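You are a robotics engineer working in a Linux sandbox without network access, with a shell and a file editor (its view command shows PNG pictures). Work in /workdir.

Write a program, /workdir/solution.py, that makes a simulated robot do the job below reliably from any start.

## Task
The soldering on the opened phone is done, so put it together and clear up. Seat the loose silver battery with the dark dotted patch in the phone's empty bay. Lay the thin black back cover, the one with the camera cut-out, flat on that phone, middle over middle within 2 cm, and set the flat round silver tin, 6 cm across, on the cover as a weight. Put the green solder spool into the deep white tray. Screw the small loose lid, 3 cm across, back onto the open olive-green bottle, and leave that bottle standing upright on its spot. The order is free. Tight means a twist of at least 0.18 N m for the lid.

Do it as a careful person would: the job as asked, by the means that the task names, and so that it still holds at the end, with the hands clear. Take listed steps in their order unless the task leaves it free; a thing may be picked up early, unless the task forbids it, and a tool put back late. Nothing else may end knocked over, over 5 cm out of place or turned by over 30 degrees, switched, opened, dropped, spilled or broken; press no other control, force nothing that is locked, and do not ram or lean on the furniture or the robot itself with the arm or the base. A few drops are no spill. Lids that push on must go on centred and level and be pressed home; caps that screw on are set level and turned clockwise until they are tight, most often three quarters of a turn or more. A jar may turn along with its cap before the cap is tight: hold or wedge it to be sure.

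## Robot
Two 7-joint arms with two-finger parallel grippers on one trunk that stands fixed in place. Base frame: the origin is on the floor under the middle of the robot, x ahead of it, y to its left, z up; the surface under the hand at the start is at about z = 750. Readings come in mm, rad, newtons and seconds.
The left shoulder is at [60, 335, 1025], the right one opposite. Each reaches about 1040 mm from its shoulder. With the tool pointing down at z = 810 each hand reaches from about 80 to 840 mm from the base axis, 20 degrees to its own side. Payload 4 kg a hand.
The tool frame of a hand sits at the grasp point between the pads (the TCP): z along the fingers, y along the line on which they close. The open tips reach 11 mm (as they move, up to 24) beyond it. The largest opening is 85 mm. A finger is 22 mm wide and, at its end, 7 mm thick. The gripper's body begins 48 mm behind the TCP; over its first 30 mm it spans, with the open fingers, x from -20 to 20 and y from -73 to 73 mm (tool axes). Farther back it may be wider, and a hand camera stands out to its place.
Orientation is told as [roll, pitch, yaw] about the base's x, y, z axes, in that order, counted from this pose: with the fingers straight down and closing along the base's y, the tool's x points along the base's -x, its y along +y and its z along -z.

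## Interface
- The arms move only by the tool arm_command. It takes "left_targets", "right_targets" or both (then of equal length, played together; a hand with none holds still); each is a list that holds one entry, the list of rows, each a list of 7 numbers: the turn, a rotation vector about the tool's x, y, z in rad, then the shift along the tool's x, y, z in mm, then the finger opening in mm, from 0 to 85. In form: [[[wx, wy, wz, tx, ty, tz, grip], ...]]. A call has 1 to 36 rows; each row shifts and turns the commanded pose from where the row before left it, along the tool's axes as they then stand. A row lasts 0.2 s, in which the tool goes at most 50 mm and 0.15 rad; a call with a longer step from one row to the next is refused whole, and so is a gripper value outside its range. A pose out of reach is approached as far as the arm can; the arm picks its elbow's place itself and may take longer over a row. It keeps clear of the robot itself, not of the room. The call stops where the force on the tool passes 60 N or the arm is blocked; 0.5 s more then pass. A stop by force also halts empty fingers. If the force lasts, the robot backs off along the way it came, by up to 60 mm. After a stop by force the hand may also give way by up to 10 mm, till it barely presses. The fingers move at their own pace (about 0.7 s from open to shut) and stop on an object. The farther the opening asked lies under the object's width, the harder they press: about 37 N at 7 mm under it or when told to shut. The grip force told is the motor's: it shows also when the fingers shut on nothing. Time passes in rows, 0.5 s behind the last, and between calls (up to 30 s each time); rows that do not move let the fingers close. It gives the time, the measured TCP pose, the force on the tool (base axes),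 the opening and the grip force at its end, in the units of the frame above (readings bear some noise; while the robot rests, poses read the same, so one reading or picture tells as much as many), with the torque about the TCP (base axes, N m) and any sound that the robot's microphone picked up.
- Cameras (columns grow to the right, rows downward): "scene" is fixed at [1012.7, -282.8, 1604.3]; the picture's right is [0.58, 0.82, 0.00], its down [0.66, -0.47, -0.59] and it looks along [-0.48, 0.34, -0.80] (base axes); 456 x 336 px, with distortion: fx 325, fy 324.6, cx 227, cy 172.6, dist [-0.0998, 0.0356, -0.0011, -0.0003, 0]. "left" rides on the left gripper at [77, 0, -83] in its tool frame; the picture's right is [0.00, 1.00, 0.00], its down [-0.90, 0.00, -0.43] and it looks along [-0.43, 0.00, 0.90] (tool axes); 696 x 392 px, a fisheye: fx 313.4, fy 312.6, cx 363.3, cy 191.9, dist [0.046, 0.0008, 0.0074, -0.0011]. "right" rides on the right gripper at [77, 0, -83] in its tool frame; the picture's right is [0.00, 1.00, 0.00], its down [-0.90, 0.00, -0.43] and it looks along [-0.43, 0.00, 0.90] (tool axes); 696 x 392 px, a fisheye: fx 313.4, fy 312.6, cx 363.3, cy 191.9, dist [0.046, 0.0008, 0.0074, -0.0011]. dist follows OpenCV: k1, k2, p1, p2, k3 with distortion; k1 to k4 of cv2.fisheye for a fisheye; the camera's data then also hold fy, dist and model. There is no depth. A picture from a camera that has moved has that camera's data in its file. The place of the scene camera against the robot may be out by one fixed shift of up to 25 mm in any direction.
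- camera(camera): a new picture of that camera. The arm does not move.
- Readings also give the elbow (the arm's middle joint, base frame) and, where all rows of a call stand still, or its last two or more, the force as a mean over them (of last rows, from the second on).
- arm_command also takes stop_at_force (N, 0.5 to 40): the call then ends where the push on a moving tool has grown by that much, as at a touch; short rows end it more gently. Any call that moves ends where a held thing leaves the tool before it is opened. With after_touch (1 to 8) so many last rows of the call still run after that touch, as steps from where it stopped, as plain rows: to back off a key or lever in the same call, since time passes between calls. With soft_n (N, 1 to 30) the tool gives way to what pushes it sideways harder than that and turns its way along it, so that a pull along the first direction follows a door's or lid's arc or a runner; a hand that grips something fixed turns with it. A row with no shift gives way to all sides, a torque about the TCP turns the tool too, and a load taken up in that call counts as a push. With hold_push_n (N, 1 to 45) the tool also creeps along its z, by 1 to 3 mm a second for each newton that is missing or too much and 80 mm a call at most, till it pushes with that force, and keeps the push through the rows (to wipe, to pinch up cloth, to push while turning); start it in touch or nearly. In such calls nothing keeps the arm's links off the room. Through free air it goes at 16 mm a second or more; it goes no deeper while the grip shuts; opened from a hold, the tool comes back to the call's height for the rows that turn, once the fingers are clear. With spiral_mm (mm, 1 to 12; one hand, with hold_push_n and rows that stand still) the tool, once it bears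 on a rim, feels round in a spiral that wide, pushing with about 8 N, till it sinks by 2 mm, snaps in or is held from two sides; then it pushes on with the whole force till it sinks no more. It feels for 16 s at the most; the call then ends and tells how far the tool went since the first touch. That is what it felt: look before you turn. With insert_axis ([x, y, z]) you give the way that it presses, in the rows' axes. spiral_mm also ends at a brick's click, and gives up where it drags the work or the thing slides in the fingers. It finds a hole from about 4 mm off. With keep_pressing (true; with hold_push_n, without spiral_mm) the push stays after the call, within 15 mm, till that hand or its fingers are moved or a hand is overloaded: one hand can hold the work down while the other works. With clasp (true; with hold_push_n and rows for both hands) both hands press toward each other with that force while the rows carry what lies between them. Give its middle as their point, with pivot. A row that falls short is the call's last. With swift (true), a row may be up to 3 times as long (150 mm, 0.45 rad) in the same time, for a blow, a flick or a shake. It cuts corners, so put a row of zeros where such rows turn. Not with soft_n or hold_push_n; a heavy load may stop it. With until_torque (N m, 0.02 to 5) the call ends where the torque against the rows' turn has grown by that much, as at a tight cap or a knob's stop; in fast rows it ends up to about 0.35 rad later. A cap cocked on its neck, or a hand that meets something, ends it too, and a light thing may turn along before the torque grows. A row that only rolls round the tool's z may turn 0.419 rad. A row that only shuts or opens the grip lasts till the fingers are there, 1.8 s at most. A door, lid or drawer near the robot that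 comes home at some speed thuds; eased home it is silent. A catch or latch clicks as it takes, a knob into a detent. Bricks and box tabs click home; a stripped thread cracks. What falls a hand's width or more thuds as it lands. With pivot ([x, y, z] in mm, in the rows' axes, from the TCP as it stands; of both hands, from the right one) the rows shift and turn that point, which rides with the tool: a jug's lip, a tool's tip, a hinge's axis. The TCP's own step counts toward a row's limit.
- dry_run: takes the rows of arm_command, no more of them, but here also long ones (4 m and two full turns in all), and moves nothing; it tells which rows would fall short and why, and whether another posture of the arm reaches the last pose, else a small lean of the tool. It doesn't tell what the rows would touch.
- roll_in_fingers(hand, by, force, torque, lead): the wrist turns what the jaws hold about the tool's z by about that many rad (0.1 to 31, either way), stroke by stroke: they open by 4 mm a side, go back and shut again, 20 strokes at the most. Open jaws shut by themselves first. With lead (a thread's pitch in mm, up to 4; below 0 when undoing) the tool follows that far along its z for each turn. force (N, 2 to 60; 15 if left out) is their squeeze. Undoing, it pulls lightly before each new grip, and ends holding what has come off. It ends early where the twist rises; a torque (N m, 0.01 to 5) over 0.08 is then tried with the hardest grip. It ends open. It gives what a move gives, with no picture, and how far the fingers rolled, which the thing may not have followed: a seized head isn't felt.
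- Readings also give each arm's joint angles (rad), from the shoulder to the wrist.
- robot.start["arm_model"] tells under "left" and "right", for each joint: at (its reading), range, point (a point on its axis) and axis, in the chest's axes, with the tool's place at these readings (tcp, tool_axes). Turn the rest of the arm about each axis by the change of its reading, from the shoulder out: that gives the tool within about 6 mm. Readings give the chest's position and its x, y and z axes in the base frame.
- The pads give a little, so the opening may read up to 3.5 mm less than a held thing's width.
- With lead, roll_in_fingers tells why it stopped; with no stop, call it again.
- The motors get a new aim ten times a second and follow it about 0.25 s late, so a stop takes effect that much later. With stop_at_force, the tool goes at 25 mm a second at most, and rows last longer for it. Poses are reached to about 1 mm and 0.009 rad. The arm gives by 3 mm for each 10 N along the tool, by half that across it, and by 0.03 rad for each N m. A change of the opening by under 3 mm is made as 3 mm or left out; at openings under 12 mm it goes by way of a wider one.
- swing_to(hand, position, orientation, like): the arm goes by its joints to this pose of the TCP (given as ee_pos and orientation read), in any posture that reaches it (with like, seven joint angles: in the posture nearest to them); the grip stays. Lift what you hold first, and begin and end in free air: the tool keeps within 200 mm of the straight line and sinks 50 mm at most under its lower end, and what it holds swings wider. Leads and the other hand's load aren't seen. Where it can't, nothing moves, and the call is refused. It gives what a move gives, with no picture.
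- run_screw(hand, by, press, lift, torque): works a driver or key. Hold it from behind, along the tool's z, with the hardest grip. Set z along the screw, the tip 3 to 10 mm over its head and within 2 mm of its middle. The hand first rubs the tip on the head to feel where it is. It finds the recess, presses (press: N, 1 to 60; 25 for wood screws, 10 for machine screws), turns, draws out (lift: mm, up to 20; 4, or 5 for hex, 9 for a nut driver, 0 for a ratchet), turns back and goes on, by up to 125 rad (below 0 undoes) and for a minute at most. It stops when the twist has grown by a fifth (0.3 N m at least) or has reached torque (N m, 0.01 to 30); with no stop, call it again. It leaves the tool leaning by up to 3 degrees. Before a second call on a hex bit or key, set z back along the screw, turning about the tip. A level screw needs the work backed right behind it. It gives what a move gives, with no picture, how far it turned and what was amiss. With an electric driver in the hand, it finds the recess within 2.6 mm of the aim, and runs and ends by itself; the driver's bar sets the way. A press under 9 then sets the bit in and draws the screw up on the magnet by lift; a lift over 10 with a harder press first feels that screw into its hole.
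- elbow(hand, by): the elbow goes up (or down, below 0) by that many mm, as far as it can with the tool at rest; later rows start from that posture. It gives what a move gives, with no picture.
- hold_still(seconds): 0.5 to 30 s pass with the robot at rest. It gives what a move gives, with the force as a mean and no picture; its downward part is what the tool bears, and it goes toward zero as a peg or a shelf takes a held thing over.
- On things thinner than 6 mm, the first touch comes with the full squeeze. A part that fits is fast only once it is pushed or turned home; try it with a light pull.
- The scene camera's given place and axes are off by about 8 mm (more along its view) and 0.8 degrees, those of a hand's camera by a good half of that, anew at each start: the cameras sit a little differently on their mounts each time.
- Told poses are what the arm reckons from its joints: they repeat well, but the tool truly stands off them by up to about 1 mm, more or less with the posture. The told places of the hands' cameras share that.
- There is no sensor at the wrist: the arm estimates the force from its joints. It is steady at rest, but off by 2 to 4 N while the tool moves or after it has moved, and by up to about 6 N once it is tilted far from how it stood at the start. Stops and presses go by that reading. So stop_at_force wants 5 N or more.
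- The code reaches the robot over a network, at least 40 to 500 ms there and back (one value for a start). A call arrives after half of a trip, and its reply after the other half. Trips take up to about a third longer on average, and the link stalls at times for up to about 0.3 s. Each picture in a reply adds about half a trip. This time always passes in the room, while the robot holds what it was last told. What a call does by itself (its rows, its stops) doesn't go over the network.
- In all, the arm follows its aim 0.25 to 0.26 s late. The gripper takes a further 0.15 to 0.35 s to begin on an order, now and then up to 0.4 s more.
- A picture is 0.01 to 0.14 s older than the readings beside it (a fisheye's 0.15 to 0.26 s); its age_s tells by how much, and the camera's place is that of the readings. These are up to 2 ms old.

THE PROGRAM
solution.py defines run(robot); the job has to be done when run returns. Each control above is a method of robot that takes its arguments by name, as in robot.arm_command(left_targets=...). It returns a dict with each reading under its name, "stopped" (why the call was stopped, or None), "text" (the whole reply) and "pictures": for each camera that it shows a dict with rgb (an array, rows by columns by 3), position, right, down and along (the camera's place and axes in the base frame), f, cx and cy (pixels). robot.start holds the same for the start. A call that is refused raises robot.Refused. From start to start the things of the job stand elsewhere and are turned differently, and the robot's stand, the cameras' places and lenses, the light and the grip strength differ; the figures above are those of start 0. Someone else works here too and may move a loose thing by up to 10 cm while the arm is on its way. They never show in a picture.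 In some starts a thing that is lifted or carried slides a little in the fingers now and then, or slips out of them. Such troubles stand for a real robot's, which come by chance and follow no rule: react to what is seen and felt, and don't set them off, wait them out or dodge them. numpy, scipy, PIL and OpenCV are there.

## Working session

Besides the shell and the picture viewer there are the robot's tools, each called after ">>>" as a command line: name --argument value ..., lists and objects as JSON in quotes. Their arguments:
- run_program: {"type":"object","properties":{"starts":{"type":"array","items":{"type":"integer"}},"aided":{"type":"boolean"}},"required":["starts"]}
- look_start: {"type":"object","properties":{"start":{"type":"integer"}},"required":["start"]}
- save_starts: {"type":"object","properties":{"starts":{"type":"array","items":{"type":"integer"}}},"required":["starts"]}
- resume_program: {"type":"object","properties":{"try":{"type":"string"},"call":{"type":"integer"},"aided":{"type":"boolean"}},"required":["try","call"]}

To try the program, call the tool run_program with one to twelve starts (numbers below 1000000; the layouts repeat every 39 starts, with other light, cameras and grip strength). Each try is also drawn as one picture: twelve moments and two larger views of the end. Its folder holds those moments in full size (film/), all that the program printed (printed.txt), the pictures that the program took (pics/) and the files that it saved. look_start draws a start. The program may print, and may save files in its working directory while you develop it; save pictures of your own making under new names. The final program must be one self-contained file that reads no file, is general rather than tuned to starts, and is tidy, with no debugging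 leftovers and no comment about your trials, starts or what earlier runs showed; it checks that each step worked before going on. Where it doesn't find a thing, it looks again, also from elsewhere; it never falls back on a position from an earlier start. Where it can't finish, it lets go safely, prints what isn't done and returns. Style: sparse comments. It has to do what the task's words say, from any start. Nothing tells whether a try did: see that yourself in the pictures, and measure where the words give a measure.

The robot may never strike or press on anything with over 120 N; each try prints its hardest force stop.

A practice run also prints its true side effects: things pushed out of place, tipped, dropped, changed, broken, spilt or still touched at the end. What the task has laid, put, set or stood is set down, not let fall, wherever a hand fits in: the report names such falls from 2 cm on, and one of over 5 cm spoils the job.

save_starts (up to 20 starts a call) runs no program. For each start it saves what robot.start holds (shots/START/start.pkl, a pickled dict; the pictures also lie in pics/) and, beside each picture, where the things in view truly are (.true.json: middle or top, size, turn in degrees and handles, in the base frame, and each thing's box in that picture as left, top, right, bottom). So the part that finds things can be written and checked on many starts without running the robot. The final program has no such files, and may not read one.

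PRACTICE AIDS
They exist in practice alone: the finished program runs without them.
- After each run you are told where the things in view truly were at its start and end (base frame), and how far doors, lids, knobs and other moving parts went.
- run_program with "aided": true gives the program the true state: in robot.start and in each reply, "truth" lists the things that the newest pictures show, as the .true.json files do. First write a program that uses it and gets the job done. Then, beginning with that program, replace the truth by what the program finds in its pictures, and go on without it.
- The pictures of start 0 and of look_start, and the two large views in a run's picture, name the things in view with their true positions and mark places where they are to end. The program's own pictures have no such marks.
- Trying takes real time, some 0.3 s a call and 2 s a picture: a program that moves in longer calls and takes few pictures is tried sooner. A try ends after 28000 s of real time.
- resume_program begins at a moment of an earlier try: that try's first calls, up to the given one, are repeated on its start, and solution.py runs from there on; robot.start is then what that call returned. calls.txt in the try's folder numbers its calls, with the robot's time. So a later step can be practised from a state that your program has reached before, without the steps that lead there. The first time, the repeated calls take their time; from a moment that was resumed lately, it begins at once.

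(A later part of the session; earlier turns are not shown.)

```bash
cd /workdir && sed -n 1,480p solution.py
```

```text
import collections
import contextlib
import copy
import itertools

import cv2
import numpy as np
from scipy.ndimage import gaussian_filter1d, map_coordinates
from scipy.optimize import least_squares, minimize
from scipy.spatial.transform import Rotation

TABLE = 750.0
SHOULDER = {"left": np.array([60.0, 335.0, 1025.0]), "right": np.array([60.0, -335.0, 1025.0])}
WRIST = 309.5
CAMERA = np.array([77.0, 0.0, -83.0])
LEVEL = np.diag([-1.0, 1.0, -1.0])
UP = np.array([0.0, 0.0, 1.0])
STILL = [0.0] * 6
rad = np.radians


class Trouble(Exception):
    """A step did not go as planned."""


class Missing(Trouble):
    """A thing was not found anywhere."""


def wrap(angle):
    return (angle + np.pi) % (2 * np.pi) - np.pi


def unit(angle):
    return np.array([np.cos(angle), np.sin(angle)])


def at(xy, z):
    return np.array([xy[0], xy[1], z], float)


def apart(a, b):
    return float(np.hypot(a[0] - b[0], a[1] - b[1]))


def bearing(point, hand="left"):
    return float(np.arctan2(point[1] - SHOULDER[hand][1], point[0] - SHOULDER[hand][0]))


def tipped(lean):
    """The turn by a rotation vector that lies level."""
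    return Rotation.from_rotvec(at(lean, 0)).as_matrix()


def frame(heading, tilt, roll=0.0):
    """Tool axes whose camera side faces `heading` and whose fingers point that way by `tilt`."""
    x = at(unit(heading) * np.cos(tilt), np.sin(tilt))
    z = at(unit(heading) * np.sin(tilt), -np.cos(tilt))
    return tipped(unit(heading) * roll) @ np.column_stack([x, np.cross(z, x), z])


def tip_depth(gap, tilt=0.0):
    """How far the lowest corner of a finger lies under the TCP."""
    reach = np.interp(gap, [0, 15, 32, 50, 65, 75, 85], [24.1, 24.3, 23.5, 20.8, 17.7, 14.5, 11.0])
    return float(reach * np.cos(tilt) + 11 * np.sin(abs(tilt)))


class View:
    """A hand camera's picture; `mount` corrects its given pose (mrad, then mm, in its own axes)."""

    def __init__(self, picture, gap, mount=(0.0,) * 6, white=(1.0, 1.0, 1.0)):
        self.picture, self.gap = picture, gap
        self.focal = np.array([picture["f"], picture["fy"]])
        self.middle = np.array([picture["cx"], picture["cy"]])
        given = np.array([picture["right"], picture["down"], picture["along"]], float).T
        turn, shift = Rotation.from_rotvec(np.array(mount[:3]) / 1000).as_matrix(), np.array(mount[3:])
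        self.axes = given @ turn
        self.position = np.array(picture["position"], float) + given @ shift
        self.image = np.asarray(picture["rgb"], np.float32) / np.float32(white)
        self.soft = cv2.GaussianBlur(self.image, (0, 0), 0.7)
        self.clear = self.free_pixels(turn, shift)

    def bend(self, angle):
        k, square = self.picture["dist"], angle * angle
        return 1 + square * (k[0] + square * (k[1] + square * (k[2] + square * k[3])))

    def lens(self, local):
        off = np.hypot(local[..., 0], local[..., 1]) + 1e-9
        angle = np.minimum(np.arctan2(off, local[..., 2]), 1.4)
        return local[..., :2] * (angle * self.bend(angle) / off)[..., None] * self.focal + self.middle

    def pixels(self, points):
        return self.lens((np.asarray(points, float) - self.position) @ self.axes)

    def rays(self, pixels):
        """Unit directions in the camera's own axes."""
        flat = (pixels - self.middle) / self.focal
        angle = bent = np.linalg.norm(flat, axis=-1) + 1e-9
        for _ in range(8):
            angle = bent / self.bend(angle)
        return np.concatenate([flat * (np.sin(angle) / bent)[..., None], np.cos(angle)[..., None]], -1)

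    def free_pixels(self, turn, shift):
        """Pixels that show neither the fingers nor the dark edge of the lens."""
        clear = np.zeros(self.image.shape[:2], np.uint8)
        cv2.circle(clear, tuple(int(v) for v in self.middle), 335, 1, -1)
        clear[:3], clear[-3:] = 0, 0
        half, tip = self.gap / 2, tip_depth(self.gap)
        pad = [(half - 1.5, tip + 2), (half + 10, tip + 2), (half - 1.5, tip - 42), (half + 22, tip - 42)]
        link = [(half + 2, tip - 42), (half + 26, tip - 42), (10, -54), (72, -54)]
        to_camera = np.array([[0, 1, 0], [-0.903, 0, -0.43], [-0.43, 0, 0.903]])
        for side, (outline, depth) in itertools.product((-1, 1), ((pad, 14), (link, 21))):
            corners = np.array([(x, side * y, z) for y, z in outline for x in (-depth, depth)])
            local = ((corners - CAMERA) @ to_camera.T - shift) @ turn
            cv2.fillConvexPoly(clear, cv2.convexHull(self.lens(local).astype(np.int32)), 0)
        return clear

    def levelled(self, thing):
        """This view in a world that is turned so that the leaning thing lies level."""
        view, back, centre = copy.copy(self), tipped(thing.lean).T, at(thing.xy, thing.z)
        view.position, view.axes = centre + back @ (self.position - centre), back @ self.axes
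        return view

    def hide(self, points):
        """Leave out the pixels that a held thing with these corners covers."""
        cv2.fillConvexPoly(self.clear, cv2.convexHull(self.pixels(points).astype(np.int32)), 0)

    def sample(self, points, blur=False):
        """Colours at a grid of points, and where these are in view."""
        uv = self.pixels(points).astype(np.float32)
        colours = cv2.remap(self.soft if blur else self.image, uv, None, cv2.INTER_LINEAR, borderMode=cv2.BORDER_REPLICATE)
        return colours, cv2.remap(self.clear, uv, None, cv2.INTER_NEAREST) > 0

    def shows(self, centre, radius):
        """The share of a level square that is in view."""
        return self.sample(grid(centre, (radius, radius), radius / 4, centre[2]))[1].mean()


def grid(centre, half, step, z, yaw=0.0):
    """Level grid of points; rows run along `yaw`, columns to the left of it."""
    along, across = (np.arange(-round(h / step), round(h / step) + 1) * step for h in half)
    xy = np.asarray(centre[:2]) + along[:, None, None] * unit(yaw) + across[None, :, None] * unit(yaw + np.pi / 2)
    return np.dstack([xy, np.full(xy.shape[:2], z)])


def calibrate(views):
    """The mount error under which the rays to matched features meet best."""
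    sift, features = cv2.SIFT_create(1500, contrastThreshold=0.02), []
    points = grid((600, 60), (330, 400), 1.0, TABLE + 6)
    for view in views:
        colours, seen = view.sample(points)
        grey = colours.mean(axis=2)
        grey = np.clip(grey * 200 / np.percentile(grey[seen], 90), 0, 255).astype(np.uint8)
        near = seen & (np.linalg.norm(points - view.position, axis=2) < 460)
        keys, marks = sift.detectAndCompute(grey, cv2.erode(near.astype(np.uint8), np.ones((15, 15))))
        if len(keys) > 10:
            places = points[0, 0] + np.array([(k.pt[1] - 0.25, k.pt[0] - 0.25, 0) for k in keys])
            features.append((view, places, marks, view.rays(view.pixels(places))))
    pairs = []
    for a, b in itertools.combinations(features, 2):
        good = [(m.queryIdx, m.trainIdx) for m, n in cv2.BFMatcher().knnMatch(a[2], b[2], k=2)
                if m.distance < 0.75 * n.distance and apart(a[1][m.queryIdx], b[1][m.trainIdx]) < 35]
        if len(good) >= 8:
            first, second = np.array(good).T
            pairs.append((a[0], a[3][first], b[0], b[3][second]))

    def misses(mount):
        turn, out = Rotation.from_rotvec(mount[:3] / 1000).as_matrix(), [mount / [8, 8, 8, 4, 4, 4]]
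        for a, rays_a, b, rays_b in pairs:
            rays_a, rays_b = rays_a @ (a.axes @ turn).T, rays_b @ (b.axes @ turn).T
            base = b.position - a.position + (b.axes - a.axes) @ mount[3:]
            scale = np.sqrt((np.cross(base, rays_a) ** 2).sum(1) + (np.cross(base, rays_b) ** 2).sum(1))
            out.append(np.cross(rays_a, rays_b) @ base / scale * a.focal[0] / 0.4)
        return np.concatenate(out)

    mount = least_squares(misses, np.zeros(6), loss="soft_l1").x
    return least_squares(misses, mount, loss="cauchy").x



def line(start, end):
    """Edge elements: u, v and the direction of the normal."""
    count = max(2, round(apart(start, end) / 2.5))
    normal = np.arctan2(end[1] - start[1], end[0] - start[0]) + np.pi / 2
    return np.column_stack([np.linspace(start, end, count), np.full(count, normal)])


def box(back, front, right, left, corner=2.0):
    return np.vstack([line((back + corner, v), (front - corner, v)) for v in (right, left)]
                     + [line((u, right + corner), (u, left - corner)) for u in (back, front)])


def ring(radius, u=0.0, v=0.0, count=40):
    angles = np.linspace(0, 2 * np.pi, count, endpoint=False)
    return np.column_stack([u + radius * np.cos(angles), v + radius * np.sin(angles), angles])


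def patch(back, front, right, left):
    return np.array(list(itertools.product(np.linspace(back, front, 9), np.linspace(right, left, 9))))


def band(inner, outer):
    return np.vstack([ring(radius, count=20)[:, :2] for radius in np.linspace(inner, outer, 4)])


def light(colours):
    return np.median(colours.mean(axis=1))


def tint(colours):
    return np.median(np.ptp(colours, axis=1) / (colours.max(axis=1) + 0.05))


def mottle(colours):
    return np.subtract(*np.percentile(colours.mean(axis=1), [90, 10])) / (light(colours) + 0.1)


def ramp(value, bad, good):
    return float(np.clip((value - bad) / (good - bad), 0, 1))


def like_battery(look):
    body, dots = look(patch(6, 38, -25, 25)), look(patch(-34, -6, -22, 21))
    return [ramp(light(body), 0.25, 0.42), ramp(tint(body), 0.3, 0.18), ramp(light(dots) / light(body), 0.97, 0.8)]


def like_phone(look):
    bay, board = look(patch(8, 55, -25, 25)), look(patch(-72, -32, -30, 30))
    plate, beside = look(patch(67, 74, -26, -14)), look(patch(66, 76, 14, 30))
    return [ramp(tint(bay), 0.35, 0.2), ramp(tint(board), 0.45, 0.3), ramp(mottle(board), 0.12, 0.3),
            ramp(light(plate) / light(beside), 0.95, 1.15)]


def like_cover(look):
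    body = look(patch(-25, 55, -30, 30))
    label = look(patch(64, 70, -22, 20))
    return [ramp(light(body), 0.62, 0.45), ramp(tint(body), 0.35, 0.22), ramp(light(label) / light(body), 0.95, 1.12)]


def like_lid(look):
    top, rim, around = look(band(2, 10)), look(band(11.5, 13.5)), look(band(20, 24))
    change = np.median(np.linalg.norm(around - np.median(top, axis=0), axis=1))
    return [ramp(tint(top), 0.3, 0.18), ramp(tint(rim), 0.3, 0.2), ramp(mottle(top), 1.1, 0.75),
            ramp(light(rim) / light(top), 0.6, 0.78), ramp(light(top), 0.2, 0.3), ramp(change, 0.05, 0.15)]


def like_lid_on_edge(look):
    side = look(patch(-12, 12, -3.5, 3.5))
    return [ramp(tint(side), 0.3, 0.18), ramp(light(side), 0.12, 0.22)]


def like_tin(look):
    top = look(band(3, 22))
    return [ramp(light(top), 0.35, 0.55), ramp(tint(top), 0.2, 0.12), ramp(mottle(top), 0.35, 0.2)]


def like_spool(look):
    hub, top, rim = look(band(1, 5)), look(band(12, 21)), look(band(23, 25))
    green = np.percentile((rim[:, 1] - np.maximum(rim[:, 0], rim[:, 2])) / (rim[:, 1] + 0.1), 75)
    return [ramp(light(hub) / light(top), 0.85, 0.6), ramp(green, 0.0, 0.05), ramp(tint(top), 0.55, 0.4)]


def olive(colours):
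    red, green, blue = colours.T
    return np.mean((green > 1.3 * blue) & (green > 0.95 * red) & (green < 1.4 * red))


def like_bottle(look):
    return [ramp(olive(look(band(19, 24), 30)), 0.1, 0.3), ramp(light(look(band(1, 8))), 0.4, 0.26)]


def like_capped(look):
    top = look(band(2, 12))
    return [ramp(olive(look(band(19, 24), 30)), 0.05, 0.2), ramp(light(top), 0.15, 0.25), ramp(olive(top), 0.4, 0.2)]


def like_fallen(look):
    return [ramp(olive(look(patch(-20, 35, -18, 18))), 0.2, 0.45), ramp(olive(look(patch(-20, 20, 32, 40))), 0.7, 0.4)]


def like_tray(look):
    floor = look(patch(-80, 80, -38, 38))
    bare = np.mean(floor.mean(axis=1) > 0.7 * light(floor))
    return [ramp(light(floor), 0.45, 0.62), ramp(tint(floor), 0.22, 0.13), ramp(bare, 0.55, 0.7)]


Shape = collections.namedtuple("Shape", "name top height radius period enough looks edges")
Find = collections.namedtuple("Find", "xy yaw z score lean", defaults=[1.0, np.zeros(2)])
BATTERY = Shape("battery", TABLE + 6, 4, 55, 2 * np.pi, 0.8, like_battery,
                np.vstack([box(-44.5, 44.5, -32.5, 32.5), box(-37.6, -2, -26.2, 24)]))
PHONE = Shape("phone", TABLE + 9, 7, 88, 2 * np.pi, 0.8, like_phone,
              np.vstack([box(-79.4, 79.3, -36, 36, 8), box(65, 76, -28.3, -11.6, 1), line((-72.6, -28), (-72.6, -12))]))
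LENSES = np.array([[-55.0, -19.0]])
COVER = Shape("cover", TABLE + 15.5, 2.5, 88, 2 * np.pi, 0.7, like_cover,
              np.vstack([box(-80.5, 80.5, -37, 37, 8), ring(14.5, *LENSES[0]), box(62, 72, -27, 23)]))
LID = Shape("lid", TABLE + 12.5, 10.5, 16, 0, 0.76, like_lid, ring(15.8))
ON_EDGE = Shape("lid on edge", TABLE + 19, 19, 17, np.pi, 0.5, like_lid_on_edge,
                np.vstack([box(-16.5, 16.5, -5.8, 5.8, 1)] + [line((u, -2.5), (u, 2.5)) for u in range(-9, 10, 3)]))
TIN = Shape("tin", TABLE + 14, 14, 30, 0, 0.68, like_tin, np.vstack([ring(27), ring(30)]))
SPOOL = Shape("spool", TABLE + 28, 26, 25, 0, 0.65, like_spool, np.vstack([ring(7.5), ring(25)]))
BOTTLE = Shape("bottle", TABLE + 83, 83, 26, 0, 0.6, like_bottle, ring(13))
CAPPED = Shape("bottle", TABLE + 86.5, 86.5, 26, 0, 0.6, like_capped, ring(15.8))
FALLEN = Shape("fallen bottle", TABLE + 26, 26, 50, 2 * np.pi, 0.6, like_fallen,
               np.vstack([line((u, side * v), (next_u, side * next_v)) for side in (-1, 1) for u, v, next_u, next_v
                          in ((-35, 2, -35, 22), (-33, 27, 18, 27), (22, 25, 33, 16), (38, 13.5, 47, 13.5))]))
TRAY = Shape("tray", TABLE + 32, 32, 120, np.pi, 0.76, like_tray, box(-104, 104, -59, 59, 10))


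def spread(local, xy, yaw):
    return np.asarray(xy[:2]) + local[:, :1] * unit(yaw) + local[:, 1:2] * unit(yaw + np.pi / 2)


def raised(xy, z):
    return np.concatenate([xy, np.full(xy.shape[:-1] + (1,), z)], -1)


def merit(view, points):
    """Pixels a square millimetre: the weight of a view at these points."""
    away = view.position - points
    return view.focal[0] ** 2 * np.maximum(away[..., 2], 0) / np.linalg.norm(away, axis=-1) ** 3


def edge_field(views, points, step):
    """Edge strength and doubled edge direction on a grid, merged over the views."""
    total, weights = np.zeros(points.shape[:2] + (2,), np.float32), np.full(points.shape[:2], 1e-3, np.float32)
    for view in views:
        colours, seen = view.sample(points, blur=True)
        tone = cv2.GaussianBlur(np.sqrt(colours + 0.02), (0, 0), 0.6)
        du, dv = (cv2.Sobel(tone, -1, *order, scale=1 / (8 * step)) for order in ((0, 1), (1, 0)))
        uu, vv, uv = (du * du).sum(2), (dv * dv).sum(2), (du * dv).sum(2)
        weight = cv2.erode(seen.astype(np.uint8), np.ones((3, 3))) * merit(view, points) ** 2
        total += np.dstack([uu - vv, 2 * uv]) * (weight / (uu + vv + 0.01 ** 2))[..., None]
        weights += weight
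    return total / weights[..., None], weights


def untidiness(views, radius):
    """A function of places on the far table: from 0 to 1, how much shows within `radius` of them."""
    points = grid((720, 100), (310, 310), 2, TABLE + 1)
    field, weights = edge_field(views, points, 2)
    busy = np.where(weights > 0.01, np.linalg.norm(field, axis=2) ** 2, 1).astype(np.float32)
    disc = cv2.getStructuringElement(cv2.MORPH_ELLIPSE, (radius, radius)).astype(np.float32)
    busy = cv2.filter2D(busy, -1, disc / disc.sum())
    return lambda places: map_coordinates(busy, (places - points[0, 0])[:, :2].T / 2, order=1, cval=1.0)


def changed_places(before, after):
    """Where two surveys from the same poses differ, the plainest change first."""
    points = grid((680, 200), (400, 560), 3, TABLE + 10)
    total, weights = 0.0, 1e-3
    for old, new in zip(before, after):
        (then, seen_then), (now, seen_now) = old.sample(points, blur=True), new.sample(points, blur=True)
        weight = (seen_then & seen_now) * merit(new, points) ** 2
        total, weights = total + weight * abs(np.sqrt(now) - np.sqrt(then)).max(axis=2), weights + weight
    change = cv2.GaussianBlur(total / weights, (0, 0), 3)
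    peaks = (change >= cv2.dilate(change, np.ones((25, 25)))) & (change > 0.05)
    return points[peaks][np.argsort(-change[peaks]), :2]


def candidates(shape, views, centre, half, z, count):
    """Poses at which the shape's edges lie best on those in the pictures."""
    step = 1.5 if shape.radius < 40 else 2.0
    reach = int(np.linalg.norm(shape.edges[:, :2], axis=1).max() / step) + 2
    points = grid(centre, np.add(half, reach * step), step, z)
    field = cv2.GaussianBlur(edge_field(views, points, step)[0], (0, 0), 0.7)
    best = turns = 0
    for yaw in np.arange(0, shape.period or 0.01, 2.2 * step / shape.radius):
        rows, columns = (np.round(spread(shape.edges, (0, 0), yaw) / step).astype(int) + reach).T
        mask = np.zeros((2 * reach + 1, 2 * reach + 1, 2), np.float32)
        np.add.at(mask, (rows, columns), unit(2 * (shape.edges[:, 2] + yaw)).T)
        match = cv2.matchTemplate(field, mask, cv2.TM_CCORR)
        best, turns = np.maximum(match, best), np.where(match > best, yaw, turns)
    peaks = np.argwhere(best >= cv2.dilate(best, np.ones((9, 9))))
    peaks = sorted(map(tuple, peaks), key=lambda peak: -best[peak])[:count]
    return [(points[row + reach, column + reach, :2], float(turns[row, column])) for row, column in peaks]


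def fit(shape, views, xy, yaw, z, window=4.0):
    """Shift the shape a little onto the strongest edges next to it; a round one may swell, another turn."""
    offsets = np.arange(-window - 3, window + 3.01, 0.25)
    turn, swell = 1 / shape.radius if shape.period else 0, 0.0
    for span in (window, 1.0):
        places, normals = spread(shape.edges, xy, yaw), unit(shape.edges[:, 2] + yaw).T
        points = raised(places[:, None] + (offsets[:, None] + swell) * normals[:, None], z)
        votes = np.zeros(points.shape[:2])
        for view in views:
            colours, seen = view.sample(points, blur=True)
            tone = gaussian_filter1d(np.sqrt(colours + 0.02), 2, axis=1, order=1)
            slope = np.linalg.norm(tone, axis=2) * 4
            weight = seen.all(axis=1) * merit(view, points[:, 0]) ** 2
            votes += weight[:, None] * (slope / (slope.max(axis=1, keepdims=True) + 0.01)) ** 2
        lever = places - xy
        third = turn * (lever[:, 0] * normals[:, 1] - lever[:, 1] * normals[:, 0]) if turn else np.full(len(lever), 0.3)
        effect, steps = np.column_stack([normals, third]), np.linspace(-span, span, 11)
        moves = np.array(sorted(itertools.product(steps, repeat=3), key=np.linalg.norm))
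        index = np.clip((moves @ effect.T - offsets[0]) / 0.25, 0, len(offsets) - 1.001)
        low, each = index.astype(int), np.arange(len(places))
        move = moves[(votes[each, low] * (low + 1 - index) + votes[each, low + 1] * (index - low)).sum(1).argmax()]
        xy, yaw, swell = xy + move[:2], yaw + move[2] * turn, 0.0 if turn else 0.3 * move[2]
    return xy, wrap(yaw)


def rating(shape, views, xy, yaw, z):
    """From 0 to 1: how well edges and colours bear the shape out at this pose."""
    half = np.abs(shape.edges[:, :2]).max(axis=0) + 5
    field, weights = edge_field(views, grid(xy, half, 1.0, z, yaw), 1.0)
    support = []
    for offset in (-1, 0, 1):
        cells = tuple(np.round(shape.edges[:, :2] + offset * unit(shape.edges[:, 2]).T + np.round(half)).astype(int).T)
        support.append((field[cells] * unit(2 * shape.edges[:, 2]).T).sum(1))
    shown = weights[cells] > 0.01
    if shown.mean() < 0.3:
        return 0.0
    verdicts = []
    for view in views:
        def look(local, drop=0.0):
            colours, seen = view.sample(raised(spread(local, xy, yaw), z - drop)[None])
            return colours[seen] if seen.mean() > 0.3 else np.full((1, 3), np.nan)
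        marks = [mark for mark in shape.looks(look) if np.isfinite(mark)]
        if marks:
            verdicts.append((min(marks), merit(view, at(xy, z)) ** 2 + 1e-6))
    looks = np.average([v for v, _ in verdicts], weights=[w for _, w in verdicts]) if verdicts else 0.0
    return float(np.max(support, axis=0)[shown].mean() * ramp(shown.mean(), 0.0, 0.6) * looks)


def best_views(views, point, radius):
    return sorted(views, key=lambda view: -merit(view, point) * view.shows(point, radius))[:3]


def locate(shape, views, centre=(690, 60), half=(420, 400), z=None):
    """The level pose within a rectangle that the pictures bear out best."""
    z, finds = z or shape.top, []
    for xy, yaw in candidates(shape, views, centre, half, z, 12):
        useful = best_views(views, at(xy, z), shape.radius)
        xy, yaw = fit(shape, useful, xy, yaw, z)
        finds.append(Find(xy, yaw, z, rating(shape, useful, xy, yaw, z)))
    return max(finds, key=lambda find: find.score)


def settle(shape, views, find):
    """Fit height and lean as well, for a thing that may have come to lie on others."""
    views, normals = best_views(views, at(find.xy, find.z), shape.radius), unit(shape.edges[:, 2]).T
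    turn = 1 / shape.radius if shape.period else 0

    def moved(step):
        return Find(find.xy + step[:2], find.yaw + step[2] * turn, find.z + step[3], 0, step[4:] * turn)

    def dullness(step, widths):
        pose = moved(step)
        total = max(TABLE + shape.height - 2 - pose.z, 0.0)
        rings = [spread(shape.edges[:, :2] + width * normals, pose.xy, pose.yaw) for width in np.r_[widths, -widths]]
        for view in views:
            colours, seen = view.levelled(pose).sample(raised(np.array(rings), pose.z), blur=True)
            change = np.linalg.norm(np.subtract(*np.split(np.sqrt(colours + 0.02), 2)), axis=2)
            total -= np.mean(np.where(seen.all(axis=0), np.tanh(change / 0.2), 0.3))
        return total

    step = np.zeros(6)
    for widths, size in (((1, 2, 3), 5), ((0.6, 1.2, 2), 3), ((0.5, 1), 1.5)):
        start = step + size * np.vstack([np.zeros(6), np.eye(6)])
        step = minimize(dullness, step, (np.array(widths),), "Nelder-Mead",
                        options={"initial_simplex": start, "xatol": 0.1, "fatol": 1e-3}).x
    step[4:] *= np.linalg.norm(step[4:]) * turn > 0.04
    pose = moved(step)
    return pose._replace(score=rating(shape, [view.levelled(pose) for view in views], *pose[:3]))

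class Arm:
    """One arm, moved by TCP position and the angles heading, tilt and roll."""

    def __init__(self, robot, hand, readings):
        self.robot, self.hand, self.readings = robot, hand, readings
        self.grip = min(85.0, self.gap)
        self.aim, self.axes = self.measured()

    def read(self, name):
        return self.readings[f"{self.hand}_{name}"]

    def measured(self):
        return self.pos, Rotation.from_euler("xyz", self.read("orientation")).as_matrix() @ LEVEL
```

```bash
cd /workdir && sed -n 480,940p solution.py
```

```text
    @property
    def pos(self):
        return np.array(self.read("ee_pos"), float)

    @property
    def gap(self):
        return float(self.read("finger_gap"))

    @property
    def tilt(self):
        return float(np.arctan2(self.axes[2, 0], -self.axes[2, 2]))

    @property
    def heading(self):
        """Counted on the branch that the last joint is on, so that no turn crosses its stop."""
        spin = self.read("joint angles")[6] * (1 if self.hand == "right" else -1)
        rough = bearing(self.pos, self.hand) + spin
        return rough + wrap(np.arctan2(self.axes[0, 1], -self.axes[1, 1]) - rough)

    @property
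    def twisted(self):
        """Whether the elbow has swung far out or the wrist has flipped."""
        joints = self.read("joint angles")
        return abs(joints[2]) > 1.6 or abs(joints[4]) > 1.8

    def spans(self, width):
        """Whether the fingers stand as on a thing of that width."""
        return -2.5 < self.gap - width < 3.5

    def call(self, control, **arguments):
        """Rows count from the commanded pose, which gives way to the measured one after a stop or a miss."""
        self.readings.update(getattr(self.robot, control)(**arguments))
        pos, axes = self.measured()
        if self.readings["stopped"] or np.linalg.norm(pos - self.aim) > 4 or np.abs(axes - self.axes).max() > 0.025:
            self.aim, self.axes = pos, axes
        return self.readings["stopped"]

    def send(self, rows, **options):
        for first in range(0, len(rows), 36):
            part = [[float(v) for v in row] + [float(self.grip)] for row in rows[first:first + 36]]
            for row in part:
                self.aim = self.aim + self.axes @ row[3:6]
                self.axes = self.axes @ Rotation.from_rotvec(row[:3]).as_matrix()
            stopped = self.call("arm_command", **{f"{self.hand}_targets": [part]}, **options)
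            if stopped:
                return stopped
        return None

    def poses(self, points, step, heading=None, tilt=None, roll=0.0):
        """Positions and angles through `points`, the turn spread evenly over the whole way."""
        way = np.array([self.aim, *points], float)
        start, ahead = np.array([self.heading, self.tilt, -np.arcsin(self.axes[2, 1])]), bearing(way[-1], self.hand)
        heading = start[0] if heading is None else ahead + wrap(heading - ahead)
        turn = [heading, start[1] if tilt is None else tilt, roll] - start
        legs = np.linalg.norm(np.diff(way, axis=0), axis=1) + 1e-6
        marks = np.r_[0, np.cumsum(legs)] / legs.sum()
        for leg, begin, end in zip(legs, marks, marks[1:]):
            count = int(np.ceil(max(leg / step, np.linalg.norm(turn) * (end - begin) / 0.125)))
            for share in np.linspace(begin, end, count + 1)[1:]:
                yield np.array([np.interp(share, marks, column) for column in way.T]), start + turn * share

    def rows(self, points, step, *goal):
        rows, here, axes = [], self.aim, self.axes
        for there, angles in self.poses(points, step, *goal):
            turned = frame(*angles)
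            rows.append([*Rotation.from_matrix(axes.T @ turned).as_rotvec(), *(axes.T @ (there - here))])
            here, axes = there, turned
        return rows

    def go(self, *points, angles=(), grip=None, step=45.0, pause=False, **options):
        if grip is not None:
            self.grip = grip
        stopped = self.send(self.rows(points, step, *angles) + [STILL] * (2 if pause else 0), **options)
        if stopped or np.linalg.norm(self.pos - points[-1]) > 25:
            raise Trouble(f"the {self.hand} arm did not get there ({stopped or 'out of reach'})")

    def swing(self, point, heading, tilt, roll=0.0, like=None):
        """Go there by the joints, ending with the elbow straight above the arm."""
        side, ahead = 1 if self.hand == "right" else -1, bearing(point, self.hand)
        spin = wrap(heading - ahead)
        like = like or [side * ahead, 0.5, 0.0, 1.7, 0.0, 1.04 - tilt * np.cos(spin), side * spin]
        turn = Rotation.from_matrix(frame(heading, tilt, roll) @ LEVEL).as_euler("xyz")
        stopped = self.call("swing_to", hand=self.hand, position=[float(v) for v in point],
                            orientation=[float(v) for v in turn], like=[float(v) for v in like])
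        if stopped:
            raise Trouble(f"the {self.hand} arm did not get there ({stopped})")

    def set_grip(self, grip):
        self.grip = grip
        self.send([STILL])

    def touch(self, xy, level, angles=()):
        """Sink gently to a touch that is expected with the TCP at `level`; gives the height of the touch."""
        first = None
        for _ in range(3):
            rows = self.rows([at(xy, min(level + 5, self.pos[2]))], 4.0, *angles)
            rows += [[0, 0, 0, *(self.axes.T @ UP * -1.5)]] * 13
            if not self.send(rows, stop_at_force=6):
                level = self.pos[2] - 6
                continue
            if self.pos[2] < level + 3 or (first and abs(self.pos[2] - first) < 2):
                return self.pos[2]
            first = self.pos[2]
            self.go(self.pos + 4 * UP, angles=angles)
        raise Trouble("no firm touch was felt")


# Finger openings; the tips' best and greatest height over the ground; least tilt; the load's lift and step a row.
Grasp = collections.namedtuple("Grasp", "width wide shut spare limit tilt lift pace", defaults=[30])
Hold = collections.namedtuple("Hold", "shape yaw tilt depth ahead")
Miss = collections.namedtuple("Miss", "thing heading doubt")
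GRASPS = {"battery": Grasp(65, 75, 56, -0.4, 6, 0, 46), "cover": Grasp(74, 84, 70, 0.2, 6, 0, 44),
          "lid": Grasp(31.5, 48, 0, 2, 10, 0, 48), "tin": Grasp(60, 78, 45, 1.5, 7, 20, 52),
          "spool": Grasp(50, 68, 35, 3, 13, 20, 64), "bottle": Grasp(51.5, 85, 42, 27, 27, 50, 38, 14)}
# The point looked at, heading, tilt and distance.
SURVEY = [((510, 220), -140, 15, 290), ((450, -10), -45, 3, 280), ((760, -120), -35, 32, 330),
          ((850, 80), -15, 42, 330), ((790, 280), 0, 30, 330), ((560, 560), 15, 20, 310), ((540, 140), 65, 22, 290)]
HIGH = TABLE + 145
BAY = 18.7
# Half the turn of a stroke on the lid; within it the left hand stays clear of the right one's camera.
SWEEP = rad(46)


def viewpoint(xy, heading, tilt, distance):
    axes = frame(heading, tilt)
    return at(xy, TABLE) - axes @ (np.array([-0.33, 0, 0.944]) * distance + CAMERA)


def overreach(point, heading, tilt):
    """How awkward a pose is for the left arm; over 100 it is at or past the arm's limits."""
    stretch = np.linalg.norm(point - frame(heading, tilt)[:, 2] * WRIST - SHOULDER["left"])
    spin = np.degrees(abs(wrap(heading - bearing(point))))
    return 5 * max(stretch - 700, 310 - stretch, 0) + 10 * max(spin - 152, 0)


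def hand_balls(point, heading, tilt, gap):
    """Centres and radii of balls that wrap the hand."""
    balls = [(0, 0, -90, 52), (0, 0, -135, 50), (81, 0, -93, 20)]
    for side in (-1, 1):
        balls += [(0, side * (gap / 2 + 3), 6, 12), (0, side * (gap / 2 + 8), -22, 17), (0, side * 50, -58, 24)]
    balls = np.array(balls)
    return point + balls[:, :3] @ frame(heading, tilt).T, balls[:, 3]


def workable(xy):
    """Whether both hands reach a bottle there well."""
    reach = np.linalg.norm(xy[..., :2] - SHOULDER["left"][:2], axis=-1)
    return (reach > 470) & (reach < 680) & (xy[..., 1] > 140) & (xy[..., 1] < 300)


def blank(views, shape, find):
    for view in views:
        view.hide(raised(find.xy + ring(shape.radius + 4)[:, :2], find.z))


def aligned(thing, xy, yaw, shift, turn):
    return apart(thing.xy, xy) < shift and abs(wrap(thing.yaw - yaw)) < turn


class Job:
    def __init__(self, robot):
        self.robot = robot
        readings = dict(robot.start)
        self.left, self.right = Arm(robot, "left", readings), Arm(robot, "right", readings)
        self.mount, self.white = np.zeros(6), np.ones(3)
        self.shots, self.overview, self.before_lid = [], [], []
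        self.known, self.homes, self.misses = {}, {}, collections.defaultdict(list)
        self.hold = self.rim = None
        self.bottle, self.turned, self.lid_misfits = BOTTLE, 0.0, False

    # Looking

    def snap(self, keep=False):
        shot = self.robot.camera(camera="left")["pictures"]["left"], self.left.gap
        if keep:
            self.shots.append(shot)
        return View(*shot, self.mount, self.white)

    def recalibrate(self):
        self.mount = calibrate([View(*shot) for shot in self.shots])
        return [View(*shot, self.mount, self.white) for shot in self.shots]

    def survey(self, offset=0.0):
        views = []
        for xy, heading, tilt, distance in SURVEY:
            heading, tilt = rad(heading + offset), rad(tilt)
            self.fly(viewpoint(xy, heading, tilt, distance), heading, tilt, 85)
            views.append(self.snap(keep=not self.overview))
        return views

    def prepare(self):
        self.right.go(self.right.pos + [0, 60, 20], grip=30)
        self.park_right()
        xy, heading, tilt, distance = SURVEY[0]
        self.left.swing(viewpoint(xy, rad(heading), rad(tilt), distance) + 60 * UP, rad(heading), rad(tilt))
        table = [view.sample(grid((860, 120), (90, 200), 5, TABLE)) for view in self.survey()]
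        self.white = np.median(np.concatenate([colours[seen] for colours, seen in table]), axis=0)
        self.overview = self.recalibrate()
        for shape in (BOTTLE, TRAY, SPOOL, PHONE, BATTERY, COVER, TIN, LID):
            self.note(shape, locate(shape, self.overview))
        if "lid" in self.known and self.lookalike(self.known["lid"]):
            del self.known["lid"]

    def note(self, shape, find, strictness=1.0):
        """Keep and give a find that is good enough."""
        if find.score < strictness * shape.enough:
            return None
        self.known[shape.name] = find
        return find

    def confirm(self, shape, view, expected, half=14):
        """The thing's pose if the view shows it close to the expected one."""
        find = locate(shape, [view.levelled(expected)], expected.xy, (half, half), expected.z)
        return self.note(shape, find._replace(lean=expected.lean), 0.85)

    def look_round(self, xy):
        views = []
        for side in (-1, 1):
            heading, point = bearing(xy) - 0.5 * side, xy + 65 * side * unit(bearing(xy) + np.pi / 2)
            tilt = min(rad(np.arange(5, 65, 5)),
                       key=lambda t: overreach(viewpoint(point, heading, t, 280), heading, t) + 20 * abs(t - 0.35))
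            self.fly(viewpoint(point, heading, tilt, 280), heading, tilt, 85)
            views.append(self.snap())
        return views

    def where(self, shape):
        """The thing's last known pose; if there is none, it is looked for anew."""
        return self.known.get(shape.name) or self.search(shape)

    def lookalike(self, lid):
        """Whether a find for the lid is the cover's camera ring, or something that was there before the lid got lost."""
        cover, home = self.known.get("cover"), self.homes.get("lid")
        if cover and apart(lid.xy, spread(LENSES, cover.xy, cover.yaw)[0]) < 14:
            return True
        earlier = locate(LID._replace(looks=lambda look: [1.0]), self.overview, lid.xy, (4, 4), lid.z)
        return home and apart(lid.xy, home.xy) > 30 and earlier.score > 0.6 * lid.score

    def best_find(self, shape, views, area):
        if shape.name in ("phone", "tray", "bottle"):
            return locate(shape, views, *area)
        for _ in range(4):
            finds = [locate(shape, views, *area, z=TABLE + shape.height + rise) for rise in (1, 9, 17)]
            find = max((settle(shape, views, find) for find in finds), key=lambda find: find.score)
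            if shape is not LID or not self.lookalike(find):
                return find
            blank(views, shape, find)
        return find._replace(score=0.0)

    def search(self, shape, near=None):
        """Look for a thing that may lie anywhere, also on others: first round `near`, then all over.

        Places that have twice been cause for doubt count only in the last look."""
        forms = (BOTTLE, CAPPED) if shape is self.bottle and "lid" in self.homes else (shape,)
        doubts = [miss.thing for miss in self.misses[shape.name] if miss.doubt]
        decoys = [a for a, b in itertools.combinations(doubts, 2) if apart(a.xy, b.xy) < 20]
        self.known.pop(shape.name, None)
        for offset in (20, -20) if near is None else (0, 20, -20):
            views, area = (self.survey(offset), ()) if offset else (self.look_round(near), (near, (170, 170)))
            for decoy in decoys if offset >= 0 else []:
                blank(views, shape, decoy)
            find, form = max(((self.best_find(form, views, area), form) for form in forms), key=lambda pair: pair[0].score)
            if not self.note(form, find, 0.92 if offset else 1.0):
                if shape is self.bottle and self.note(FALLEN, locate(FALLEN, views, *area), 0.92):
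                    raise Trouble("the bottle has fallen over")
                continue
            if form is not shape:
                self.bottle = form
                raise Trouble(f"the bottle turns out to be {'open' if form is BOTTLE else 'capped'}")
            return find
        raise Missing(f"the {shape.name} was not found")

    def visit(self, shape, pose_for, gap, keep=False):
        """Bring the open hand over the thing, following it if it has been moved."""
        thing = self.where(shape)
        for _ in range(4):
            (point, heading, tilt), seen = pose_for(thing), None
            with contextlib.suppress(Trouble, self.robot.Refused):
                self.fly(point - 70 * frame(heading, tilt)[:, 2], heading, tilt, gap)
                seen = self.confirm(shape, self.snap(keep), thing)
            turn = wrap(seen.yaw - thing.yaw) if seen and shape.period else 0.0
            if seen and abs(turn) < 0.2:
                return seen, wrap(heading + turn), tilt
            if not seen:
                self.misses[shape.name].append(Miss(thing, heading, True))
            thing = seen or self.search(shape, thing.xy)
        raise Trouble(f"the {shape.name} could not be made out from close by")

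    # Choosing poses and ways

    def posts(self, but):
        """Upright cylinders (x, y, radius, top) that the hand has to keep off."""
        posts = [(0, 0, 0, 0)]
        if "bottle" in self.known and but.name != "bottle":
            posts += [(*self.known["bottle"].xy, 26, TABLE + 66), (*self.known["bottle"].xy, 16, TABLE + 88)]
        if "tray" in self.known:
            tray = self.known["tray"]
            posts += [(*xy, 3, tray.z) for xy in spread(TRAY.edges[::3], tray.xy, tray.yaw)]
        return np.array(posts)

    def strain(self, shape, point, heading, tilt, bottom=np.inf):
        """The cost of a pose: reach, and nearness of the hand and of a load with its underside at `bottom`."""
        posts = self.posts(shape)
        centres, radii = hand_balls(point, heading, tilt, GRASPS[shape.name].wide)
        level = np.maximum(np.linalg.norm(centres[:, None, :2] - posts[:, :2], axis=2) - posts[:, 2], 0)
        room = (np.hypot(level, np.maximum(centres[:, 2:] - posts[:, 3], 0)) - radii[:, None]).min()
        for x, y, radius, _ in posts[posts[:, 3] > bottom - min(shape.height, 25)]:
            room = min(room, apart(point, (x, y)) - radius - shape.radius - 8)
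        return overreach(point, heading, tilt) + 8 * max(14 - room, 0)

    def clutter(self, shape, xy, headings):
        """For each heading, how unlike the free ground the places of the fingers look."""
        wide = GRASPS[shape.name].wide
        around = band(wide / 2 + 2, wide / 2 + 24)
        points = raised(around + xy, TABLE + 4)
        odd = np.ones(len(points))
        for view in best_views(self.overview, at(xy, TABLE), wide)[:2]:
            colours, seen = view.sample(points[None])
            change = np.sqrt(colours[0]) - np.median(np.sqrt(colours[0]), axis=0)
            odd = np.minimum(odd, np.where(seen[0], 0.5 * abs(change.mean(axis=1)) + 2 * np.ptp(change, axis=1), 1))
        weights = np.sin(np.arctan2(around[:, 1], around[:, 0]) - np.array(headings)[:, None]) ** 10
        return 300 * (weights @ odd) / weights.sum(axis=1)

    def misses_at(self, shape, xy):
        """The headings with which the thing was missed about there."""
        return [miss.heading for miss in self.misses[shape.name] if apart(miss.thing.xy, xy) < 20]

    def free_heading(self, shape, point, tilt, picking=False):
        """Cost and heading of the best way to face a round thing."""
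        headings = bearing(point) + rad(np.arange(-130, 131, 10))
        costs = np.array([self.strain(shape, point, h, tilt) + 12 * abs(h - bearing(point)) for h in headings])
        if picking:
            costs += self.clutter(shape, point[:2], headings)
            for heading in self.misses_at(shape, point):
                costs += 80 * np.cos(headings - heading) ** 8
        return costs.min(), headings[costs.argmin()]

    def grasp_pose(self, shape, thing, goal):
        """The pose for taking the thing that also allows setting it down at `goal`."""
        grasp, options = GRASPS[shape.name], []
        for tilt in rad(np.arange(grasp.tilt, 71, 4)):
            rise = grasp.spare + tip_depth(grasp.width, tilt) - shape.height
            here, there = at(thing.xy, thing.z + rise), at(goal.xy, goal.z + rise)
            if shape.period:
                for heading, signed in itertools.product((thing.yaw, thing.yaw + np.pi), (tilt, -tilt)):
                    end = heading + goal.yaw - thing.yaw
                    cost = self.strain(shape, here, heading, signed) + self.strain(shape, there, end, signed)
                    turn = abs(wrap(heading - bearing(here)) - wrap(end - bearing(there)))
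                    options.append((cost + 3 * turn + 300 * tilt, here, heading, signed))
            else:
                cost, heading = self.free_heading(shape, here, tilt, picking=True)
                options.append((cost + self.free_heading(shape, there, tilt)[0] + 100 * tilt, here, heading, tilt))
        return min(options, key=lambda option: option[0])[1:]

    def heading_for(self, goal):
        """The heading with which to set the load down at `goal`."""
        if self.hold.shape.period:
            return goal.yaw - self.hold.yaw
        return self.free_heading(self.hold.shape, at(goal.xy, goal.z + self.hold.depth), self.hold.tilt)[1]

    def route(self, goal, heading, bottom):
        """Points to carry the load through: straight, round the bottle or over it; the bottle keeps to bare table."""
        arm, shape = self.left, self.hold.shape
        routes = [[goal], [at(arm.pos, goal[2] + 60), goal + 60 * UP, goal]]
        if "bottle" in self.known:
            for radius, angle in itertools.product((110, 150), rad(np.arange(0, 360, 15))):
                via = self.known["bottle"].xy + radius * unit(angle)
                if via[0] < max(arm.pos[0], goal[0]):
                    routes.append([at(via, goal[2]), goal])
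        untidy = untidiness(self.overview, 45) if shape is self.bottle else lambda places: 0 * places[:, 0]

        def cost(points):
            poses = list(arm.poses(points, 20, heading))
            worst = max(self.strain(shape, point, *angles[:2], bottom + point[2] - goal[2]) for point, angles in poses)
            length = np.linalg.norm(np.diff([arm.pos, *points], axis=0), axis=1).sum()
            return worst + length * (0.3 + 3 * untidy(np.array([point for point, _ in poses])).mean())

        return min(routes, key=cost)

    # Moving

    def park_right(self):
        self.right.swing([730, -190, 1240], rad(12), rad(62))

    def fly(self, point, heading, tilt, gap):
        """Take the empty left hand to a pose, above everything on the table."""
        arm = self.left
        if apart(arm.pos, point) > 30 or abs(wrap(heading - arm.heading)) + abs(tilt - arm.tilt) > 0.3:
            if arm.pos[2] < HIGH - 10:
                arm.go(at(arm.pos, HIGH))
            above = at(point, max(point[2], HIGH))
            if not arm.twisted:
                with contextlib.suppress(Trouble):
                    arm.go(above, angles=(heading, tilt), grip=gap)
            if arm.twisted or np.linalg.norm(arm.pos - above) > 10:
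                with contextlib.suppress(Trouble):
                    arm.go(at(arm.pos, max(arm.pos[2], HIGH + 40)))
                arm.swing(above + 40 * UP, heading, tilt)
        arm.go(point, angles=(heading, tilt), grip=gap, pause=True)

    def holding(self):
        return self.hold is not None and self.left.spans(GRASPS[self.hold.shape.name].width)

    def check_hold(self):
        if not self.holding():
            raise Trouble(f"the {self.hold.shape.name} is not in the fingers")

    def close_in(self, arm, point, angles):
        """Bring open fingers round the bottle in short, watched steps: it tips easily."""
        top = self.known["bottle"]
        for back in (46, 23, 0):
            seen = self.confirm(self.bottle, self.snap(), top)
            if not seen or apart(seen.xy, top.xy) > 7:
                raise Trouble("the bottle has been moved")
            arm.go(point - back * frame(*angles)[:, 2], angles=angles, step=5, stop_at_force=8)

    def grip(self, shape, thing, tilt, top, ahead=0.0):
        """Shut the fingers on a thing whose top is at `top` between them and whose middle lies `ahead` of them."""
        self.left.set_grip(GRASPS[shape.name].shut)
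        self.hold = Hold(shape, thing.yaw - self.left.heading, tilt, self.left.pos[2] - top, ahead)
        if self.holding():
            self.homes.setdefault(shape.name, thing)
            self.misses[shape.name].clear()
        return self.holding()

    def feel_over(self, shape, thing, heading):
        """A flat thing's pose with its height felt: pictures give that only roughly."""
        top = self.probe(thing.xy, thing.z + 2, heading)
        self.draw_back(GRASPS[shape.name].wide)
        return thing._replace(z=top - 11 * np.linalg.norm(thing.lean))

    def pick(self, shape, goal):
        """Take a thing that is to go to `goal`; for a low one the fingers first feel for the ground.

        A flat thing is tried in turn at its middle and at its higher end, and with the hand rolled either way."""
        arm, grasp, slack = self.left, GRASPS[shape.name], 2.5
        thing, heading, tilt = self.visit(shape, lambda seen: self.grasp_pose(shape, seen, goal), grasp.wide)
        missed = len(self.misses_at(shape, thing.xy)) if shape.period else 0
        if missed or (shape.period and shape.name in self.homes):
            thing, slack = self.feel_over(shape, thing, heading), 0.5
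        slant, slope = thing.lean @ unit(heading), thing.lean @ unit(heading - np.pi / 2)
        angles = heading, tilt + slope, slant * (abs(slant) > 0.1) + np.copysign(0.07, slant) * (0, 1, -1)[missed % 3]
        out = np.copysign(shape.edges[:, 0].max() - 22, slope) * ((missed + (abs(slope) > 0.05)) % 2)
        top, rise = thing.z + out * slope, grasp.spare + tip_depth(grasp.width, tilt)
        xy = thing.xy + out * unit(heading) + (rise - shape.height) * tipped(thing.lean)[:2, 2]
        ground, depth = top - shape.height, tip_depth(arm.gap, tilt)
        if shape is self.bottle:
            self.close_in(arm, at(xy, ground + rise), angles)
            self.grip(shape, thing, tilt, top)
            return self.check_hold()
        arm.go(at(xy, top + depth + 30), angles=angles, step=20)
        felt = arm.touch(xy, ground + depth, angles) - depth
        blocked = felt > ground + grasp.limit
        if not blocked:
            # The second grip goes lower, so that a finger slides off any rim that it rests on.
            for level in sorted({max(felt, ground - slack), np.clip(felt, ground - slack - 3.5, ground)}, reverse=True):
                arm.go(at(xy, level + rise), angles=angles)
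                if self.grip(shape, thing, tilt, max(top, level + shape.height - slack), -out):
                    return
                arm.set_grip(grasp.wide)
        self.hold = None
```

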